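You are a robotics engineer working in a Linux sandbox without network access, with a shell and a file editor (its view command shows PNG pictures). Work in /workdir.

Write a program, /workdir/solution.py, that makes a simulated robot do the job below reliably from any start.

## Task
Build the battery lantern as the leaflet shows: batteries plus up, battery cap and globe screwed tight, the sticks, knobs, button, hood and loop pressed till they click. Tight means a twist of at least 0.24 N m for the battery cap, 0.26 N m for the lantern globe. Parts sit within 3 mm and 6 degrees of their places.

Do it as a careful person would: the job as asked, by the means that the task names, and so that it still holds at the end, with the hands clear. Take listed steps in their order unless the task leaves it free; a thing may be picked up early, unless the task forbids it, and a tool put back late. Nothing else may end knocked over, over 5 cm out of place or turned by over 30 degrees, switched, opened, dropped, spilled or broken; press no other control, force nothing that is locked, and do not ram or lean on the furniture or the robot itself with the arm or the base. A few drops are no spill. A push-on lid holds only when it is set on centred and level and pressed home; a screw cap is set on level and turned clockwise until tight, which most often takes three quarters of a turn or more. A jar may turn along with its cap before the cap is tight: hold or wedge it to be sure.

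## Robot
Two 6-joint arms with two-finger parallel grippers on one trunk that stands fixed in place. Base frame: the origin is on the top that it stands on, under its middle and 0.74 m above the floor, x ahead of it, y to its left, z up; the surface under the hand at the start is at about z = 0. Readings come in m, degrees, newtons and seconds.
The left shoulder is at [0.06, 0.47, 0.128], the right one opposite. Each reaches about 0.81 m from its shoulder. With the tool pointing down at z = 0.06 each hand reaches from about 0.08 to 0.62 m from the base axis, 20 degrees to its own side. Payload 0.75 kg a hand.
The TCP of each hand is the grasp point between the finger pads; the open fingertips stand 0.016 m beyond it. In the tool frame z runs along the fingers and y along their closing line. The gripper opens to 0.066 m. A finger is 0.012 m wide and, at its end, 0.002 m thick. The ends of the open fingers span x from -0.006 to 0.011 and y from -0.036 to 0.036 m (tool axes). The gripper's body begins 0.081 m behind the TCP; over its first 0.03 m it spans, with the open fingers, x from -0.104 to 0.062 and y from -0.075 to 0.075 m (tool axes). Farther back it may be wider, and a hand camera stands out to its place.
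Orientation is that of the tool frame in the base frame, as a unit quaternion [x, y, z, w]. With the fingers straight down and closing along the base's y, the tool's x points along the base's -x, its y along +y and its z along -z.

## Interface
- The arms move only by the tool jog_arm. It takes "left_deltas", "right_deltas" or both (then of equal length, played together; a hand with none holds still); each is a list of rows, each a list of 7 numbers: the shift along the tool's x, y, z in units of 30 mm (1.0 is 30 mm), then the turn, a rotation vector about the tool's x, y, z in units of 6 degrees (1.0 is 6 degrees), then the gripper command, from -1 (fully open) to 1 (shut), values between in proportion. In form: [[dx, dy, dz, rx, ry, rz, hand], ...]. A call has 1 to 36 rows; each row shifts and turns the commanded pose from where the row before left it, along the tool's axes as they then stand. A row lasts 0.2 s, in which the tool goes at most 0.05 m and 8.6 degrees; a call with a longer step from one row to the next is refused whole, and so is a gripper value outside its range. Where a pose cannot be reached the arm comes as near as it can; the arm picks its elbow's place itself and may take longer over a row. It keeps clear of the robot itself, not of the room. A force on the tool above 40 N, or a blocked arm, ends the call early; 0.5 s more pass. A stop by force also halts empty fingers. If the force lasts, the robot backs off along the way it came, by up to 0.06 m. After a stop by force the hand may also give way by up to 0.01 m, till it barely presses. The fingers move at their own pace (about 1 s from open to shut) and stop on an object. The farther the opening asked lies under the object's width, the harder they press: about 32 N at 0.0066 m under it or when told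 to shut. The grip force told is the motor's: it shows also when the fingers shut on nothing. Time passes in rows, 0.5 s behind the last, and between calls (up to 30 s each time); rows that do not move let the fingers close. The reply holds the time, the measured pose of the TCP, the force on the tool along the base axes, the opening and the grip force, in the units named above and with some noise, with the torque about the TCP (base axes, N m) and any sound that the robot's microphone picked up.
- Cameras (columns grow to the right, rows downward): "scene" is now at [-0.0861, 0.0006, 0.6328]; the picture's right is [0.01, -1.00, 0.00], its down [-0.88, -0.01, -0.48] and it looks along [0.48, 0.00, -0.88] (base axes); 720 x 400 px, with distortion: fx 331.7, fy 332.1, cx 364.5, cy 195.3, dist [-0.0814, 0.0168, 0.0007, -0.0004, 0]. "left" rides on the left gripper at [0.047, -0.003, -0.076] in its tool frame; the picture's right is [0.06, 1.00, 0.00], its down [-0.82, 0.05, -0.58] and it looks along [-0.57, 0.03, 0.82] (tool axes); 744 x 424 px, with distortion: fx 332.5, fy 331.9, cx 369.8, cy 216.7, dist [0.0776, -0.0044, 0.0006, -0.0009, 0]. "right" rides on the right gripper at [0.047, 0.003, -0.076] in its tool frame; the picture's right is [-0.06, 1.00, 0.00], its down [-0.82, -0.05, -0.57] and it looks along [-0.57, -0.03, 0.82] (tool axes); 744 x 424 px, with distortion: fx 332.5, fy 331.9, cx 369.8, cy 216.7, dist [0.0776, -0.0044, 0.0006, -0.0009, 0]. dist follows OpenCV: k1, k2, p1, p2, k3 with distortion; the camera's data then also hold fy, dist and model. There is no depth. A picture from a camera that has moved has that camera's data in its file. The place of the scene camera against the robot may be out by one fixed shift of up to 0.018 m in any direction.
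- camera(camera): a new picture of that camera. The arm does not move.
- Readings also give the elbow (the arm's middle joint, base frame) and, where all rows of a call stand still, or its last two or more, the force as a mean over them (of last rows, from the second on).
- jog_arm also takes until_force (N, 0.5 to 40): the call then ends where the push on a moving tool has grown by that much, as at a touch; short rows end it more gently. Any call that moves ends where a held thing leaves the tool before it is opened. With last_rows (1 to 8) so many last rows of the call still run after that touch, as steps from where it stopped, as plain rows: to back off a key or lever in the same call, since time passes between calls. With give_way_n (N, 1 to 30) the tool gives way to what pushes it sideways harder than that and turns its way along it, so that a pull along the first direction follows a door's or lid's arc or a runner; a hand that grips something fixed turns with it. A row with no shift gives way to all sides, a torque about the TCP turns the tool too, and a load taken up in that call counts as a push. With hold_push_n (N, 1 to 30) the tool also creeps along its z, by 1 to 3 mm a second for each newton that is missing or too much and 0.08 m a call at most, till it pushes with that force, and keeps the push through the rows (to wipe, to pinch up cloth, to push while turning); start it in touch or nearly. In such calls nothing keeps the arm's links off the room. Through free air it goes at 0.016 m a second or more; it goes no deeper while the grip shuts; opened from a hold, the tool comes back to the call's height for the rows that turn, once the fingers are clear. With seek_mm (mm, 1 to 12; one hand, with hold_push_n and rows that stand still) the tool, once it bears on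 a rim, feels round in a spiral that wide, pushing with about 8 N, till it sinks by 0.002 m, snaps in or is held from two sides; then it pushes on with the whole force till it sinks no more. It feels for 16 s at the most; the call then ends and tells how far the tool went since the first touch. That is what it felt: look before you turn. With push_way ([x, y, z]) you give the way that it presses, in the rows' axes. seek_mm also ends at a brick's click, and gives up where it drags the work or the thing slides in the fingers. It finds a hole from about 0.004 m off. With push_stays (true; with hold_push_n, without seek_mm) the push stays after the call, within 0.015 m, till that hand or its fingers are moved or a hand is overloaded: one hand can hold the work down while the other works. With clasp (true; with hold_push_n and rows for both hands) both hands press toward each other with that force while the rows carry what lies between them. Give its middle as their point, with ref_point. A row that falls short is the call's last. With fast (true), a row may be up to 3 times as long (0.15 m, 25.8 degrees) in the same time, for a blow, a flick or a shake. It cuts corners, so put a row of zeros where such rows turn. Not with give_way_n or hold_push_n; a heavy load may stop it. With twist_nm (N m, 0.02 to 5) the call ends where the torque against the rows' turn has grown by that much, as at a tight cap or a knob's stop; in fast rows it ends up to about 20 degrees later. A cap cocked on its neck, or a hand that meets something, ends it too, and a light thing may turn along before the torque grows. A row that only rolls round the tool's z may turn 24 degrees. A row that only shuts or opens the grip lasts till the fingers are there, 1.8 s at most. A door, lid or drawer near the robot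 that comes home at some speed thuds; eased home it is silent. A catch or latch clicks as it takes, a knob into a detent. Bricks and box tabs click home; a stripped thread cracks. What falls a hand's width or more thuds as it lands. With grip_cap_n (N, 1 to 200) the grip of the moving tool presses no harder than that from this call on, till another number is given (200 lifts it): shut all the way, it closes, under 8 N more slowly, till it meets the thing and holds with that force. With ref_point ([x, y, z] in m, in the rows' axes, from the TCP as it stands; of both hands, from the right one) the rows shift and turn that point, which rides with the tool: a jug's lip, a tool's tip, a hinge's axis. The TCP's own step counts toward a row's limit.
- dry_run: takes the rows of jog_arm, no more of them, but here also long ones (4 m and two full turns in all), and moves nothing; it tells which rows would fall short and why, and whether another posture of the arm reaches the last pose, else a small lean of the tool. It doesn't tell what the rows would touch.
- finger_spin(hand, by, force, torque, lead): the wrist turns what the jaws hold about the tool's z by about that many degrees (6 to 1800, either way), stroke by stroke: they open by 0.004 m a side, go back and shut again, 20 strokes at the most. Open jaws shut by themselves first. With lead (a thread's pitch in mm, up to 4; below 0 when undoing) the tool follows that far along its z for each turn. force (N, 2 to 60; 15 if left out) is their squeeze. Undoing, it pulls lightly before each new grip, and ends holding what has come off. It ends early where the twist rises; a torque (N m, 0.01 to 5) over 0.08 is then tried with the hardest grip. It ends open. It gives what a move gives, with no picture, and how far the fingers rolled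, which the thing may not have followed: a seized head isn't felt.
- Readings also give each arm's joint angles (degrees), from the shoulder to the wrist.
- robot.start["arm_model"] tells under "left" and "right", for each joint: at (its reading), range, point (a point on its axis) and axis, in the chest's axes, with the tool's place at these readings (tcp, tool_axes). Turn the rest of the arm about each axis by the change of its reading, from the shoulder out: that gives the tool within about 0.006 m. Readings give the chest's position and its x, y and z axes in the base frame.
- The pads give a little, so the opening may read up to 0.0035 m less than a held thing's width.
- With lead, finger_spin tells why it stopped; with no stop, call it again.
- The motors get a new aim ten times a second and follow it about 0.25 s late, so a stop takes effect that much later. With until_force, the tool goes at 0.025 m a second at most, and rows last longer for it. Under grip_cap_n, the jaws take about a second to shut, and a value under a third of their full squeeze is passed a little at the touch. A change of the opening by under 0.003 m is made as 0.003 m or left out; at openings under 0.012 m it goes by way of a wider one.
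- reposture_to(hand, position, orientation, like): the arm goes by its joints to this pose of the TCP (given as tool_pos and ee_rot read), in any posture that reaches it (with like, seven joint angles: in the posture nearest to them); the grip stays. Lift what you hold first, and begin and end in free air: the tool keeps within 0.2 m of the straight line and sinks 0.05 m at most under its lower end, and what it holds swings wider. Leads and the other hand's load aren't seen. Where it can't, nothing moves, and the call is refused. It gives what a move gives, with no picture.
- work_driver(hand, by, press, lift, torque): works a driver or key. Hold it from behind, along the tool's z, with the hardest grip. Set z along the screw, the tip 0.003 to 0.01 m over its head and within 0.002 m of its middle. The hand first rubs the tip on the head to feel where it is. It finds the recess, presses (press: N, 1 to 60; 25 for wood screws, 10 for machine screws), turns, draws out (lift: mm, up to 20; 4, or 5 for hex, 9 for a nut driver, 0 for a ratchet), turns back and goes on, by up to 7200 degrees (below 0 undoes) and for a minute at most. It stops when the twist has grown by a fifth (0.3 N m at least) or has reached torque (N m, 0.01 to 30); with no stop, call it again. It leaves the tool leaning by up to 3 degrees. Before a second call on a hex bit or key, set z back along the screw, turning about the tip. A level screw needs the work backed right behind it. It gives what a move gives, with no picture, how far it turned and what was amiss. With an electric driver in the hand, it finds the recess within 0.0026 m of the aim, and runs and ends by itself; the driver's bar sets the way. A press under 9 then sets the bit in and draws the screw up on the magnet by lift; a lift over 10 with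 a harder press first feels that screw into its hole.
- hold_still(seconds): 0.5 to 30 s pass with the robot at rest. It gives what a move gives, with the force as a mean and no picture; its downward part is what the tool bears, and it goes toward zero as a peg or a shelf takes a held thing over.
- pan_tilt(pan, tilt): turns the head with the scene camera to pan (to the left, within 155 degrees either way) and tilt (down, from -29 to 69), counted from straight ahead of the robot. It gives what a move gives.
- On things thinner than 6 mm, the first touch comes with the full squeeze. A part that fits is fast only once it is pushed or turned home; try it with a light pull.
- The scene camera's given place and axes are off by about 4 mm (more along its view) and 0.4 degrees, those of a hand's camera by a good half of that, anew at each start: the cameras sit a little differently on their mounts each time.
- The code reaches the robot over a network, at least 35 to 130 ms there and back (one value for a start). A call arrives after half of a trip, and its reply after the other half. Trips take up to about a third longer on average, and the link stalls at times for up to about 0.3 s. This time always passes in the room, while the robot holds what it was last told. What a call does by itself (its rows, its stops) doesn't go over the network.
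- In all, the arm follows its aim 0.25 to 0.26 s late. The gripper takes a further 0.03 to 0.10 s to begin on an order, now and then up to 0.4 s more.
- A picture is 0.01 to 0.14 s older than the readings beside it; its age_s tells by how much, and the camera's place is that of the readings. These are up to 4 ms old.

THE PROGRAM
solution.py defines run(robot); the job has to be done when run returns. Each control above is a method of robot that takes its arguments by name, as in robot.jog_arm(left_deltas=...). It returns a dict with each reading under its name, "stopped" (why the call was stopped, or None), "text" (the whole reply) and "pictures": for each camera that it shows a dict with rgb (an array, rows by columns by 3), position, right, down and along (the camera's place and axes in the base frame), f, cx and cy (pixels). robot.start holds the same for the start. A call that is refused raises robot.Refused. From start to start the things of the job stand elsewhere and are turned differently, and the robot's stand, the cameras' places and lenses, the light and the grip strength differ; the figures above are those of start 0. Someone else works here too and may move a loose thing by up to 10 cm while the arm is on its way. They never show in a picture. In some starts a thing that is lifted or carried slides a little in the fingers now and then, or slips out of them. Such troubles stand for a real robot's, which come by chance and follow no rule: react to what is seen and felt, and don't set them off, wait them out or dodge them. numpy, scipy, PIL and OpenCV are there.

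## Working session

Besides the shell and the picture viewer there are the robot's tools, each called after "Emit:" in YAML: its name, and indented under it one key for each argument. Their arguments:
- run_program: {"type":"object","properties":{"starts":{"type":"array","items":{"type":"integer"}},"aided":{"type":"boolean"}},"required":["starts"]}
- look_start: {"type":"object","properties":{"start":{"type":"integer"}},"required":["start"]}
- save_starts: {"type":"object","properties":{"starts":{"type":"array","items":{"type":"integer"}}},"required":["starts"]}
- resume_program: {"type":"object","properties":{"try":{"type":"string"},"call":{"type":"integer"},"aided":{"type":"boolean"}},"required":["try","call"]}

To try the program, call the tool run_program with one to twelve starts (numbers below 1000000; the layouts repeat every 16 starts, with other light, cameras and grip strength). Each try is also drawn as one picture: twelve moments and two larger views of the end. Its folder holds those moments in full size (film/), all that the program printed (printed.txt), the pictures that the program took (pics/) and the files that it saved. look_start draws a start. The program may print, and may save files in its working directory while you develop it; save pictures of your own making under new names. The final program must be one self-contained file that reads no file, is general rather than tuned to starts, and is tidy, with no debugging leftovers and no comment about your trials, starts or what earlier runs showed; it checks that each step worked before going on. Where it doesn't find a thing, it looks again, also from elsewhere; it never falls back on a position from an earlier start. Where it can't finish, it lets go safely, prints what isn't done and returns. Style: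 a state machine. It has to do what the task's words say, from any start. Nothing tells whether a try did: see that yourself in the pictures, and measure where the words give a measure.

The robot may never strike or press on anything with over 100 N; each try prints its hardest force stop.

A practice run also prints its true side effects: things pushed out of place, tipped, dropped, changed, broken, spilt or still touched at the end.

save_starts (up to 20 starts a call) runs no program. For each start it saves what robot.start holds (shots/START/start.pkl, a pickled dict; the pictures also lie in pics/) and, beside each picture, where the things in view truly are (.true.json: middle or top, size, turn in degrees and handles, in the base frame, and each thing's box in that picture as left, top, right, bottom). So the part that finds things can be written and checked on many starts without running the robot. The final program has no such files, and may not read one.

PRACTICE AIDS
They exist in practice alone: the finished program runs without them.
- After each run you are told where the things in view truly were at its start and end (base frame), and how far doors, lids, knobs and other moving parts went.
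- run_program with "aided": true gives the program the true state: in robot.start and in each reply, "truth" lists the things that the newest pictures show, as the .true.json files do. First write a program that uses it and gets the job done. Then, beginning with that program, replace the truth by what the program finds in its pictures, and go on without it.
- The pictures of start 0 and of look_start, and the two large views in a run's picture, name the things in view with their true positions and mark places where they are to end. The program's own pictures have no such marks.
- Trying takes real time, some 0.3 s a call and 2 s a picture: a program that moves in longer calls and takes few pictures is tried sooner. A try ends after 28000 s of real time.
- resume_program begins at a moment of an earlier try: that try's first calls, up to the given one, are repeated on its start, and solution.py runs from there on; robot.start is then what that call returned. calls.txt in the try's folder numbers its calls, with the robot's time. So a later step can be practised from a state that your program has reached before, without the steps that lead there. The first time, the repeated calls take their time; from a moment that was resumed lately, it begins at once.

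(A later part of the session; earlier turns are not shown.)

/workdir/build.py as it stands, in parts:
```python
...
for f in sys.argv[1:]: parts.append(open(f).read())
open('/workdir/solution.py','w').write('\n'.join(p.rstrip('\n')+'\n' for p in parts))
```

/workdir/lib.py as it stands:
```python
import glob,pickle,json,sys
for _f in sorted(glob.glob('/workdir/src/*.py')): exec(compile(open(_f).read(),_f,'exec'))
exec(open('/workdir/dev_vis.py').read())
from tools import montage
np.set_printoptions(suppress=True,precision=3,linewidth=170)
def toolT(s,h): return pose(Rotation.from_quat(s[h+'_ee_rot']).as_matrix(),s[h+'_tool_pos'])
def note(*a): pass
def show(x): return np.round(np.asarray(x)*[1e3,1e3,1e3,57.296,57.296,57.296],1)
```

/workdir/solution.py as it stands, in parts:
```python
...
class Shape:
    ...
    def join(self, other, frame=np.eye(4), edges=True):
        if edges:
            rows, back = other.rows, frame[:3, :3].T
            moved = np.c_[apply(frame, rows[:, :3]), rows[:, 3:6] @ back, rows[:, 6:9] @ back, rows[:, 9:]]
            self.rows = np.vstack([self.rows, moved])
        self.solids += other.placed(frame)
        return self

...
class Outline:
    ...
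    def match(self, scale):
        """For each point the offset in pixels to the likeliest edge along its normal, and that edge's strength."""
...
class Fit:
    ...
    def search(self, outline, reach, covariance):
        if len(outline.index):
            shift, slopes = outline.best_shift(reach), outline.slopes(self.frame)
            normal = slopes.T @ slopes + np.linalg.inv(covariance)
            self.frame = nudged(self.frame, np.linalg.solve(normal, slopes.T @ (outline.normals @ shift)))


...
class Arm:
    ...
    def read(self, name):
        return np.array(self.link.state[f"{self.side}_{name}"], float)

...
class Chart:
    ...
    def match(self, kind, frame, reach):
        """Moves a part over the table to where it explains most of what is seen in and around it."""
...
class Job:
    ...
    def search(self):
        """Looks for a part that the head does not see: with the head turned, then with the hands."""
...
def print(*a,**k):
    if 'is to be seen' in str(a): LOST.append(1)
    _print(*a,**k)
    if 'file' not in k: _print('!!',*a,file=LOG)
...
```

```bash
cd /workdir && cat > final.py <<'E'
import glob,re,ast,collections
parts=[open(f).read() for f in sorted(glob.glob('/workdir/src/*.py'))]
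text='\n'.join(p.rstrip('\n')+'\n' for p in parts)
lines=[l for l in text.split('\n') if not re.match(r'\s*(if [^:]*: )?(note|trace)\(',l)]
text='\n'.join(lines)
text=re.sub(r'\n{4,}','\n\n\n',text)
tree=ast.parse(text)
open('/workdir/solution.py','w').write(text)
assert not re.search(r'\b(note|trace|show|open)\(',text)
# unused names
loads=collections.Counter()
for n in ast.walk(tree):
    if isinstance(n,ast.Name) and isinstance(n.ctx,ast.Load): loads[n.id]+=1
    if isinstance(n,ast.Attribute) and isinstance(n.ctx,ast.Load): loads[n.attr]+=1
for n in ast.walk(tree):
    if isinstance(n,(ast.FunctionDef,ast.ClassDef)) and not loads[n.name] and not n.name.startswith('__'): print('unused def',n.name)
    if isinstance(n,ast.Attribute) and isinstance(n.ctx,ast.Store) and not loads[n.attr]: print('unused attr',n.attr,n.lineno)
    if isinstance(n,ast.alias) and not loads[(n.asname or n.name)]: print('unused import',n.name)
    if isinstance(n,ast.FunctionDef):
        L={x.id for x in ast.walk(n) if isinstance(x,ast.Name) and isinstance(x.ctx,ast.Load)}
        for x in ast.walk(n):
            if isinstance(x,ast.Name) and isinstance(x.ctx,ast.Store) and x.id not in L and x.id!='_': print('unused local',n.name,x.id,x.lineno)
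            if isinstance(x,ast.arg) and x.arg not in L and x.arg!='self': print('unused arg',n.name,x.arg)
for n in tree.body:
    if isinstance(n,ast.Assign):
        for x in ast.walk(n):
            if isinstance(x,ast.Name) and isinstance(x.ctx,ast.Store) and not loads[x.id] and x.id!='_': print('unused global',x.id)
print(len(text.split('\n')),'lines; longest',sorted(len(l) for l in lines)[-5:], sum(len(l)>140 for l in lines))
E
python final.py; grep -n "#" solution.py | cut -c1-150; sed -n 1,140p src/e_space.py
```

```text
unused def on_level
2358 lines; longest [155, 155, 157, 157, 159] 21
22:# ---------------------------------------------------------------- poses
90:# ---------------------------------------------------------------- pictures and edge models
138:# The colour step expected across an edge, from outside to inside; ANY takes a step of any colour.
352:# ---------------------------------------------------------------- the hand and the parts
364:# Sections of one finger in the tool's frame: z, least and greatest x, inner and outer y from the fingertip's face.
486:# How surfaces differ from the table: the logarithms of red by green and of green by blue, and half that of green.
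579:# ---------------------------------------------------------------- the arms
879:# ---------------------------------------------------------------- free space
1017:# ---------------------------------------------------------------- calibration
1082:# ---------------------------------------------------------------- finding things
1278:# ---------------------------------------------------------------- the table
1541:# ---------------------------------------------------------------- planning
1758:# ---------------------------------------------------------------- the job
1797:    # ---- moves and looks that the states share
1935:    # ---- getting ready
1990:    # ---- finding and taking a part
2146:    # ---- fitting it
2334:    # ---- endings

# ---------------------------------------------------------------- free space

class Block:
    """An obstacle: a box with rounded upright edges, or a cylinder."""

    def __init__(self, frame, radius, low, high, half=(0, 0)):
        self.back, self.radius, self.low, self.high, self.half = inverse(frame), radius, low, high, np.array(half)

    def distance(self, points):
        local = apply(self.back, points)
        x, y = abs(local[..., 0]) - self.half[0], abs(local[..., 1]) - self.half[1]
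        flat = np.where((x > 0) & (y > 0), np.hypot(x, y), np.maximum(x, y)) - self.radius
        tall = np.maximum(self.low - local[..., 2], local[..., 2] - self.high)
        return np.where((flat > 0) & (tall > 0), np.hypot(flat, tall), np.maximum(flat, tall))


def carried(tools, points):
    """Points of the tool's frame for an array of tool frames."""
    return points @ np.swapaxes(tools[..., :3, :3], -1, -2) + tools[..., None, :3, 3]


def clearance(points, blocks, far=0.04):
    """The distance from each point of some clouds to the nearest block, up to `far`."""
    middles = points.mean(1)
    extents = np.linalg.norm(points - middles[:, None], axis=2).max(1)
    least = np.full(points.shape[:2], far)
    for block in blocks:
        near = np.flatnonzero(block.distance(middles) < extents + far)
        if len(near):
            least[near] = np.minimum(least[near], block.distance(points[near]))
    return least


def comfortable(arm, joints):
    """Which postures are well within the joints' ranges and away from the stretched elbow and the straight wrist."""
    low, high = arm.chain.limits.T + np.array([[8], [-8]]) * DEG
    low[[2, 3, 4]], high[3] = (arm.chain.crook + 22 * DEG, -130 * DEG, 14 * DEG), 130 * DEG
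    return ((joints > low) & (joints < high)).all(-1)


def gaps(arm, joints, points, blocks):
    """The clearance of each of the hand's points, and of the forearm, from blocks and table, for an array of postures."""
    elbow, wrist, tools = arm.chain.links(joints)
    forearm = wrist[:, None] + np.linspace(0, 0.6, 4)[:, None] * (elbow - wrist)[:, None]
    skin = carried(tools, points)
    return np.c_[np.minimum(clearance(skin, blocks), skin[..., 2]), clearance(forearm, blocks, 0.08) - 0.04]


def room(arm, joints, points, blocks):
    return gaps(arm, joints, points, blocks).min(1)


def strain(arm, joints, points, blocks):
    """How awkward each posture is, by its reach, its twist and its nearness to obstacles; infinite where it is impossible."""
    costs = np.full(len(joints), np.inf)
    able = np.flatnonzero(comfortable(arm, joints))
    if len(able):
        joints = joints[able]
        wanted = np.r_[np.interp(-points[:, 2], [-0.01, 0.07], [0.008, 0.025]), [0.03] * 4]
        share = gaps(arm, joints, points, blocks) / wanted
        costs[able] = (4 * np.sort(np.maximum(1 - share, 0) ** 2)[:, -12:].mean(1) + 4 * np.maximum(1 - share.min(1), 0) ** 2
                       + 0.1 * joints[:, 5] ** 2 + (np.maximum(60 * DEG - joints[:, 2], 0) / (25 * DEG)) ** 2)
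        costs[able[share.min(1) < 0.12]] = np.inf
    return costs


def raised(arm, joints, height, reach=np.inf):
    """The posture with the tool at least at a height, and the wrist drawn in to a reach or as far as that height takes."""
    tool = arm.chain.forward(joints)
    tool[2, 3] = max(tool[2, 3], height)
    wrist = tool[:3, 3] - arm.chain.hand * tool[:3, 2] - arm.chain.shoulder
    radius, most = np.linalg.norm(wrist[:2]), min(reach, np.sqrt(max(0.575 ** 2 - wrist[2] ** 2, 0.05)))
    tool[:2, 3] += wrist[:2] / radius * (np.clip(radius, 0.22, most) - radius)
    return arm.chain.backward(tool)


def detours(arm, start, goal):
    """Lists of postures between two others, the low and short ones first."""
    yield []
    levels = arm.chain.forward(np.array([start, goal]))[:, 2, 3]
    for height in (0.06, 0.09, 0.12, 0.15, 0.19, 0.23, 0.29):
        first, last = ([raised(arm, joints, level) for level in (low + 0.035, height) if low < level <= height]
                       for joints, low in zip((start, goal), levels))
        yield first + last[::-1]
        for reach in (0.38, 0.27) if abs(goal - start)[0] > 0.25 else ():
            yield first + [raised(arm, joints, height, reach) for joints in (start, goal)] + last[::-1]


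def route(arm, goal, points, blocks, margin=0.022):
    """Joint angles that lead to the goal by the roomiest way found, or None if there is no clear way.

    Where an end has little room, the way may rise from it, but it has to gain room as it goes aside or turns.
    """
    start, chance = arm.joints, np.random.default_rng(0)
    ends = room(arm, np.array([start, goal]), points, blocks) - 2 * MM

    def judged(vias):
        """How far a way falls short of the room that is wanted, and of the room that is needed; and the way."""
        corners = [start, *vias, goal]
        if vias and not comfortable(arm, np.array(vias)).all():
            return np.inf, np.inf, vias
        dense = np.vstack([np.linspace(a, b, int(abs(b - a) @ [30, 30, 20, 12, 12, 6]) + 2) for a, b in zip(corners, corners[1:])])
        tools = arm.chain.forward(dense)
        changes = tools[:, None] - tools[[0, -1]]
        aside = np.linalg.norm(changes[..., :2, 3], axis=2) + 0.03 * np.linalg.norm(changes[..., :3, :3], axis=(2, 3))
        wanted, spare = (ends + 0.3 * aside).min(1), room(arm, dense, points, blocks)
        return (np.minimum(wanted, margin) - spare).max(), (np.minimum(wanted - 4 * MM, 0.4 * margin) - spare).max(), vias

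    best = np.inf, np.inf, []
    for vias in detours(arm, start, goal):
        if best[0] > 1 * MM:
            best = min(best, judged(vias), key=lambda way: way[0] + 0.5 * MM * len(way[2]))
    for _ in range(400):
        if best[0] > 4 * MM:
            corners = [start, *best[2], goal]
            index, new = chance.integers(1, len(corners)), chance.random() < 0.3
            if new or index == len(corners) - 1:
                corners.insert(index, corners[index - 1] + chance.random() * (corners[index] - corners[index - 1]))
            corners[index] = corners[index] + chance.normal(0, [1, 1, 1, 1, 1, 2]) * chance.choice([0.03, 0.1, 0.3])
            best = min(best, judged(corners[1:-1]), key=lambda way: way[0] + 1 * MM * len(way[2]))
    if best[0] > 0.004: note("route short", best[0], best[1])
    return best[2] + [goal] if best[1] < 0 else None


def efforts(arm, tools, opening, blocks, lift, slant=0.06):
    """How awkward each of an array of tool frames is, if it is also to be left straight upward and the fingers close level."""
    above = tools.copy()
    above[..., 2, 3] += lift
    tilts = np.arccos(np.clip(-tools[..., 2, 2], -1, 1))
    points = hand_points(opening)
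    able = (tilts < 82 * DEG) & (abs(tools[..., 2, 1]) < slant)
    able[able] = (tools[able][:, 2, :3] @ points.T).min(1) + tools[able][:, 2, 3] > 0
    able[able] = comfortable(arm, arm.joints_for(above[able]))
    costs = np.full(tilts.shape, np.inf)
    stretch = np.maximum(50 * DEG - arm.joints_for(above[able])[:, 2], 0) / (8 * DEG)
    costs[able] = strain(arm, arm.joints_for(tools[able]), points, blocks) + stretch ** 2 + (tilts[able] / (25 * DEG)) ** 2
    return costs
```

```bash
cd /workdir && cat t66.py; for r in runs/055_*; do echo -n "${r: -3} "; awk '/^[0-9]+ t=.* examine reflector/{f=1} f&&/measured/{print; f=0}' $r/log.txt; done; grep -n -B1 -A6 "def on_level" src/*.py; awk 'length>140{print FILENAME":"FNR": "$0}' src/*.py | grep -v "note("
```

```text
import lib,ck,re
from ck import *
from t46 import fake
lib.note=lambda *a:None; lib.show=lambda x:x
def stages(run):
    out=[];s=None
    for l in open(f'runs/{run}/log.txt'):
        m=re.match(r'(\d+) t=\S+ cpu=\S+ (\w+) (.*)',l)
        if m: s=(int(m[1]),m[2],m[3].strip())
        m=re.match(r'\s+\[pic (\d+)',l)
        if m and (s[2]=='globe' and s[1] in('aim','examine','screw') or s[2]=='reflector cap' and s[1]=='examine' or s[2]=='hood' and s[1]=='aim'): out.append((s,int(m[1])))
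    return out
for run in sys.argv[1:]:
    run=os.path.basename(run); o=[]
    for (c,st,k),pic in stages(run):
        job,V=load(run,c); v=view_of(run,pic,V); t=job.table
        refl=t.has(REFLECTOR); 
        t.fitted=[p for p in t.fitted if p.kind is not REFLECTOR]
        seat=t.frame_of(CAP)@pose(None,[0,0,.095]); seat[:3,:3]=t.foot[:3,:3]
        sc=v.screens
        f=Fit(t.lantern_shape(seat),v,seat,spread([1.8,1.8,.3],.25),scales=(6,4,3,2,1.5,1,1))
        fs=[Fit(REFLECTOR.shape,v,shifted(f.frame,d),spread([1.5,1.5,.3],[.5,.5,5]),scales=(4,3,2,1,1)) for d in [np.zeros(3),*circle(.002,0,6)]]
        g=max(fs,key=lambda x:x.quality)
        d=(g.frame-f.frame)[:2,3]*1e3
        o.append(f'{st[:3]}{k[0]} {d[0]:4.1f},{d[1]:4.1f} q{g.quality:.1f}')
    print(run[-2:],' | '.join(o))
113    measured 0.91 100 [-0.3 -0.1  0.5  0.2  0.7  0.2]
114    measured 0.89 86 [ 1.5 -0.4 -0.3  0.3  0.3 -0. ]
115    measured 0.91 99 [ 0.7 -0.4 -0.5  0.1  0.1  0.1]
116    measured 0.82 100 [ 0.9 -0.1  0.4  0.4  0.2  0.1]
117    measured 0.87 94 [ 0.1 -0.5 -0.2 -0.1  0.7  0.1]
118    measured 0.92 100 [ 0.6  0.8 -0.4 -0.  -0.1  0. ]
119    measured 0.95 99 [ 0.6  0.8 -0.   0.5  0.1  0.1]
120    measured 0.84 101 [-0.2  0.1  0.3  0.  -0.   0. ]
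121    measured 0.94 100 [ 0.4  1.3 -0.6 -0.4  0.2 -0. ]
122    measured 0.95 99 [ 0.1  0.7 -0.4 -0.1  0.   0. ]
123    measured 0.92 100 [ 0.3  0.5 -0.3 -0.4  0.1 -0.1]
124    measured 0.86 95 [ 2.1 -0.6 -0.1 -0.4 -0.1 -0.1]
src/a_geo.py-124-
src/a_geo.py:125:    def on_level(self, pixels, height):
src/a_geo.py-126-        rays = self.rays(pixels)
src/a_geo.py-127-        return self.eye + rays * ((height - self.eye[2]) / np.minimum(rays[:, 2], -1e-3))[:, None]
src/a_geo.py-128-
src/a_geo.py-129-    def inside(self, pixels, margin=3):
src/a_geo.py-130-        return ((pixels > margin) & (pixels < np.array([self.width, self.height]) - 1 - margin)).all(-1)
src/a_geo.py-131-
src/b_models.py:61:     shape.hull([(a * (long - u), b * (wide - v), z) for a in (-1, 1) for b in (-1, 1) for z in (6, top - 0.5) for u, v in ((0.5, 7), (7, 0.5))])
src/f_calibrate.py:58:                 found += [change_between(frame, foot_of(values)) / SIGHTING_NOISE for frame in arm.tool_at(motors, flaws) @ arm.mount @ frames]
src/g_detect.py:91:         outlines = cv2.findContours(cv2.morphologyEx(solid, cv2.MORPH_OPEN, np.ones((trim, trim))), cv2.RETR_EXTERNAL, cv2.CHAIN_APPROX_NONE)[0]
src/g_detect.py:178:                 best = max([best] + [self.match(kind, best.turned(way * step * DEG), 0.004) for way in (-1, 1)], key=lambda part: part.score)
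src/h_scene.py:65:                 for frame, (middle, half, height) in ((self.foot, NEST_BOARD), (self.foot, FOOT_TOP), (self.rack, RACK_BOARD)) if frame is not None]
src/h_scene.py:85:         for kind, frame in [(part.kind, self.foot @ part.frame) for part in self.fitted] + [(part.kind, part.frame) for part in self.loose if part is not but]:
src/h_scene.py:93:             screens += Shape().hull([np.add(corner, [0, y, 0]) / MM for corner in (0, LEAFLET_TOP, [0.19, 0, 0]) for y in (-half, half)], -4).placed(frame)
src/h_scene.py:156:                     if self.lacking(kind) > 0 and min(part.score, chart.match(kind, part.frame, 0.004).score) > least and not self.haunted(part, phantoms):
src/h_scene.py:192:                     fits.append(Fit(kind.shape, view, frame, resting_spread(Part(kind, frame), 8), search=reach, scales=(5, 4, 3, 2, 1.5, 1, 1)))
src/i_plan.py:159:         near = [home_ground(table.nearest_arm(part.middle))] if frame[2, 2] < -0.7 else [arm.chain.shoulder for arm in table.arms] + [seat[:3, 3]]
src/i_plan.py:196:                 trail = middle + across * lane * ((body - middle) @ across).max() + UP * height - np.arange(0.06, 0, -MM)[:, None] * way * [1, 1, 0]
src/i_plan.py:204:     tools = np.array([[pose(None, start + stroke * share) @ turns for _, start, stroke in pushes] for share in (0, 0.5, 1)]).reshape(3, -1, len(turns), 4, 4)
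src/j_job.py:133:         cocked = spins(8 * (kind in (RING, REFLECTOR, HOOD))).reshape(-1, 4, 4) @ pose(turn([0, 15 * DEG, 0]), [3 * MM, 0, 0.7 * step.clear])
src/j_job.py:138:                 fit = max([other for other in fits if fit is None or other.quality > fit.quality + 0.1], key=lambda fit: fit.quality, default=fit)
src/j_job.py:155:             if self.clicked or aside > 4.5 * MM or over < -(3 + force / 6) * MM or not self.arm.press(shifted(goal, UP * over), -force * UP, point):
src/j_job.py:218:                 fit = Fit(FOOT.shape, views[-1], foot, spread(10, 3), search=80 if len(seen) < 3 else 25, scales=(8, 6, 5, 4, 3, 2, 1.5, 1, 1))
src/j_job.py:303:             if move.arm.reaches(move.arm.joints_for(np.array([shifted(grasp, shift) for shift in (UP * 0.05, 0, inward * 8 * MM - UP * 5 * MM)]))):
src/j_job.py:322:         fit = max((Fit(kind.shape, view, part.frame, resting_spread(part, 3), search=reach) for reach in (0, 25)), key=lambda fit: fit.quality)
src/j_job.py:381:         for lean, gap, choices in [(0, 0, usual), (0, 4, usual), (8, 0, usual), (20, 4, usual), *tipping, (0, 0, others), (20, 4, others), (45, 10, others)]:
src/j_job.py:386:                     if np.isfinite(costs[index]) and arm.reaches(arm.joints_for(np.array([shifted(tools[index], UP * 0.03), tools[index]]))):
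src/j_job.py:516:             view = self.peer(arm, apply(self.seat, kind.middle), 0.15 + kind.height / 3, arm.joints, pitches=(-10, -25)) if sideways else arm.look()
```

```bash
cd /workdir && for r in runs/051_* runs/054_* runs/055_*; do echo -n "${r: -3} "; awk '/^[0-9]+ t=.* insert reflector/{f=1} f&&/set on/{printf "%s ", substr($0,17,17)} f&&/measured/{print substr($0,13,30); f=0}' $r/log.txt; done; awk '/^[0-9]+ t=.* aim reflector/{f=1} f{print} f&&/measured/{exit}' runs/055_start124/log.txt | cut -c1-120
```

```text
t81 [ 0.9  1.3  6.2   [-0.5  0.4 -0.    0.86 99 [-0.2  0.1  0.1  0.6 -
t88 [-0.6  0.3  0.3   0.92 101 [ 0.2  0.7  0.1 -0.8 
t89 [-0.2 -0.3 -0.4 - 0.9 100 [ 0.4  0.2 -0.5 -0.   
t90 [ 0.3  0.5 -0.5   0.93 100 [ 0.   0.6 -0.2 -0.  
t91 [ 0.2  0.6  0.1   0.95 99 [ 0.1 -0.   0.1 -0.1 -
t92 [-0.4  0.   0.4   0.93 94 [ 0.2 -0.2  0.   0.4  
t93 [ 1.1  2.2  0.1   0.9 86 [ 0.8  1.9 -0.1 -0.4  0
t94 [ 0.4 -0.1 -0.4   0.87 99 [ 0.9 -0.3 -0.9  0.  -
t95 [-0.5  0.4  0.6   0.95 99 [ 0.1  1.7 -0.7 -0.2 -
t96 [ 0.2 -1.3  0.4 - 0.96 99 [ 1.2 -0.7 -0.5 -0.1  
t97 [ 0.2  1.4 -0.3   0.93 99 [ 0.6  0.6 -0.6 -0.2  
t98 [ 0.5 -0.8  0.6 - 0.88 102 [ 1.  -0.8 -0.3  0.  
100 [-0.1 -0.3 -0.  - 0.87 99 [-0.1 -1.3  0.   0.3 -
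101 [-0.1  1.3  0.    0.93 93 [-0.2  1.7  0.2 -0.  -
102 [ 0.  -0.1  0.1   0.92 99 [-0.1  0.   0.3 -0.2 -
103 [-0.5  0.2 -0.2   0.95 99 [-0.3  0.9 -0.4  0.1 -
104 [ 0.   0.8 -0.3   0.88 101 [ 0.5  0.8  0.3 -0.1 
105 [-0.9  0.2 -0.2   0.96 100 [-0.2  0.4 -0.6 -0.7 
106 [ 0.7  1.1 -0.6   0.96 100 [ 0.5  0.5 -0.6  0.3 
107 109 112 [-0.5  0.4  0.4   0.91 99 [ 0.1  0.7 -0.6 -0.7 -
t90 [-0.8 -0.4 -0.2 - 0.92 100 [-0.   0.9 -0.3 -0.1 
t99 113 [ 0.  -0.   0.2   0.91 100 [-0.3 -0.1  0.5  0.2 
114 [ 1.3 -0.7 -0.6   0.89 86 [ 1.5 -0.4 -0.3  0.3  
115 [-0.2 -1.3 -0.6 - 0.91 99 [ 0.7 -0.4 -0.5  0.1  
116 [ 0.5 -0.   0.1 - 0.82 100 [ 0.9 -0.1  0.4  0.4 
117 [ 0.5  0.1 -0.5   0.87 94 [ 0.1 -0.5 -0.2 -0.1  
118 [ 0.1  0.3 -0.2   0.92 100 [ 0.6  0.8 -0.4 -0.  
119 [ 0.5  0.5 -0.    0.95 99 [ 0.6  0.8 -0.   0.5  
120 [-0.3  0.   0.1   0.84 101 [-0.2  0.1  0.3  0.  
121 [-0.2  0.7 -0.4   0.94 100 [ 0.4  1.3 -0.6 -0.4 
122 [ 0.5  0.1 -0.6   0.95 99 [ 0.1  0.7 -0.4 -0.1  
123 [ 0.1  0.7 -0.3   0.92 100 [ 0.3  0.5 -0.3 -0.4 
124 [ 2.  -0.2 -0.3   0.86 95 [ 2.1 -0.6 -0.1 -0.4 -
516 t=840 cpu=116 aim reflector cap
   [pic 519 ]
   held 0.74 86 [-0.   0.   0.1  0.2 -0.1  0.1] 0.0427
   seat 0.77 462 [-0.   0.3 -0.2 -0.1 -0.4 -0.4] [0.22 0.18 0.22]
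519 t=846 cpu=116 insert reflector cap
   over seat [ 0.4 -0.7 11.5 -0.1  0.  -0.3] [ 0.04  0.02  0.41 -0.04 -0.57 -0.29]
      v [-0.  -0.6  4.3] [0.4 2.1 0.5]
      v [ 0.1 -0.8  1.2] [ 0.2 -0.3 -0.3]
      v [ 0.3 -0.3  1.3] [-0.4 -1.7  0.3]
      v [-0.5  1.2  1.1] [-0.3  0.3 -0.9]
      v [-1.   0.7  0.4] [-0.4  0.4 -0.5]
      v [-0.2  2.1  6.6] [0.7 1.  0.8]
      v [-0.8 -0.7  3.4] [-1.1  0.4  0. ]
      v [-0.6 -0.   2.1] [ 0.2 -0.6 -0.5]
      v [-0.2  1.2  1.1] [-0.1 -0.3  1.6]
      v [-0.1  0.8  1.1] [ 0.1 -0.6 -0.8]
      v [ 1.7 -1.1  1.3] [ 0.5 -0.8 -1. ]
      v [ 2.  -0.2  1.2] [-0.7  2.   2.7]
   set on False [ 2.  -0.2 -0.3  0.2 -0.1 -0.2] [-0.7  2.   2.7]
535 t=867 cpu=117 release reflector cap
537 t=870 cpu=117 presume reflector cap
537 t=870 cpu=117 examine reflector cap
   [pic 539 ]
   seat 0.71 533 [-0.2  0.2 -0.2 -0.  -0.5 -0.5] [0.21 0.18 0.22]
   measured 0.86 95 [ 2.1 -0.6 -0.1 -0.4 -0.1 -0.1]
```

```bash
cd /workdir && sed -n 83,95p src/h_scene.py; sed -n 62,66p src/h_scene.py; sed -n 153,158p src/h_scene.py; sed -n 190,193p src/h_scene.py; sed -n 157,160p src/i_plan.py; sed -n 194,206p src/i_plan.py; sed -n 89,92p src/g_detect.py; sed -n 176,179p src/g_detect.py; sed -n 112,124p src/a_geo.py; grep -n "rays(" src/*.py | cut -c1-100
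```

```text
            base = pose(None, arm.chain.shoulder * [1, 1, 0])
            blocks += [Block(base, 0.08, 0, 0.17), Block(base, 0.105, 0, 0.012)]
        for kind, frame in [(part.kind, self.foot @ part.frame) for part in self.fitted] + [(part.kind, part.frame) for part in self.loose if part is not but]:
            blocks += [Block(frame, *section) for section in kind.profile]
        return blocks

    def screens(self):
        """The solids of the leaflets and the lantern."""
        screens = []
        for frame, half in self.leaflets:
            screens += Shape().hull([np.add(corner, [0, y, 0]) / MM for corner in (0, LEAFLET_TOP, [0.19, 0, 0]) for y in (-half, half)], -4).placed(frame)
        for part in self.fitted:
            for radius, low, high in part.kind.profile / MM:
    def boards(self):
        """Frame, half size and height of the boards that things can stand on."""
        return [(frame @ pose(None, [*middle, 0]), half, height)
                for frame, (middle, half, height) in ((self.foot, NEST_BOARD), (self.foot, FOOT_TOP), (self.rack, RACK_BOARD)) if frame is not None]

        for least in (0.62, weakest):
            for kind in KINDS:
                for part in chart.candidates(kind, self.lacking(kind)) if self.lacking(kind) > 0 else []:
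                    if self.lacking(kind) > 0 and min(part.score, chart.match(kind, part.frame, 0.004).score) > least and not self.haunted(part, phantoms):
                        chart.blank(kind.sketch, part.frame)
                        self.loose.append(self.grounded(part, chart.eye))
            for frame in pose(None, spot * [1, 1, 0]) @ kind.placings(rest):
                for frame in self.groundings(kind, frame, view.eye):
                    fits.append(Fit(kind.shape, view, frame, resting_spread(Part(kind, frame), 8), search=reach, scales=(5, 4, 3, 2, 1.5, 1, 1)))
        fits = sorted(fits, key=lambda fit: -fit.merit)[:3]
    handover = HANDOVER_COST * (1 + part.moves) ** 2
    if not (taking.min(2) + onward).min() < taking.min() + onward.min() + handover:
        near = [home_ground(table.nearest_arm(part.middle))] if frame[2, 2] < -0.7 else [arm.chain.shoulder for arm in table.arms] + [seat[:3, 3]]
        spots = free_spots(table, part, near)
            across = np.cross(UP, way)
            for lane, height in product(np.linspace(-0.8, 0.8, 5), np.array([4, 8, 12]) * MM):
                trail = middle + across * lane * ((body - middle) @ across).max() + UP * height - np.arange(0.06, 0, -MM)[:, None] * way * [1, 1, 0]
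                gaps_behind = clearance(trail[None], own)[0]
                start = trail[(gaps_behind < 7 * MM).argmax()]
                if gaps_behind.min() < 0 and clearance(start[None, None], walls).min() > 1.5 * MM:
                    pushes.append((2 * abs(lane) + 0.4 * height / MM - 200 * spare[-1], start, way * (SHOVE + 5 * MM)))
    pushes = sorted(pushes, key=lambda push: push[0])[:30]
    leans = np.array([pose(turn(axis * lean * DEG) @ DOWN) for lean, count in ((0, 1), (20, 4), (40, 4)) for axis in circle(1, 0, count)])
    turns = (spins(8)[:, None] @ leans @ pose(None, -TIPS)).reshape(-1, 4, 4)
    tools = np.array([[pose(None, start + stroke * share) @ turns for _, start, stroke in pushes] for share in (0, 0.5, 1)]).reshape(3, -1, len(turns), 4, 4)
    costs = np.array([np.maximum(efforts(arm, tools[0], 0, blocks + own, 0.05, 1), efforts(arm, tools[1:], 0, blocks, 0.05, 1).max(0))
                      for arm in table.arms]) + np.reshape([push[0] for push in pushes], (-1, 1))
        mask = cv2.morphologyEx(mask.astype(np.uint8), cv2.MORPH_CLOSE, np.ones((bridge, bridge)))
        solid = cv2.drawContours(mask, cv2.findContours(mask, cv2.RETR_EXTERNAL, cv2.CHAIN_APPROX_SIMPLE)[0], -1, 1, cv2.FILLED)
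        outlines = cv2.findContours(cv2.morphologyEx(solid, cv2.MORPH_OPEN, np.ones((trim, trim))), cv2.RETR_EXTERNAL, cv2.CHAIN_APPROX_NONE)[0]
        return [(outline[:, 0, ::-1] * self.CELL + self.corner).astype(np.float32)
            best = max((self.match(kind, frame, 0.008 + 0.2 * kind.height) for frame in frames), key=lambda part: part.score)
            for step in (12, 6, 3) if best.score > 0.3 and len(frames) == 12 else ():
                best = max([best] + [self.match(kind, best.turned(way * step * DEG), 0.004) for way in (-1, 1)], key=lambda part: part.score)
            best.score -= doubt
        x, y = np.clip(local[..., 0] / depth, -2, 2), np.clip(local[..., 1] / depth, -2, 2)
        k1, k2, p1, p2, k3 = self.distortion
        square = x * x + y * y
        gain = 1 + square * (k1 + square * (k2 + square * k3))
        return np.stack([x * gain + 2 * p1 * x * y + p2 * (square + 2 * x * x),
                         y * gain + p1 * (square + 2 * y * y) + 2 * p2 * x * y], -1) * self.focal + self.centre

    def rays(self, pixels):
        matrix = np.array([[self.focal[0], 0, self.centre[0]], [0, self.focal[1], self.centre[1]], [0, 0, 1]])
        flat = cv2.undistortPointsIter(np.array(pixels, float).reshape(-1, 1, 2), matrix, self.distortion,
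                                       None, None, (3, 30, 1e-9)).reshape(-1, 2)
        return unit(np.c_[flat, np.ones(len(flat))] @ self.frame[:3, :3].T)

src/a_geo.py:119:    def rays(self, pixels):
src/a_geo.py:126:        rays = self.rays(pixels)
```

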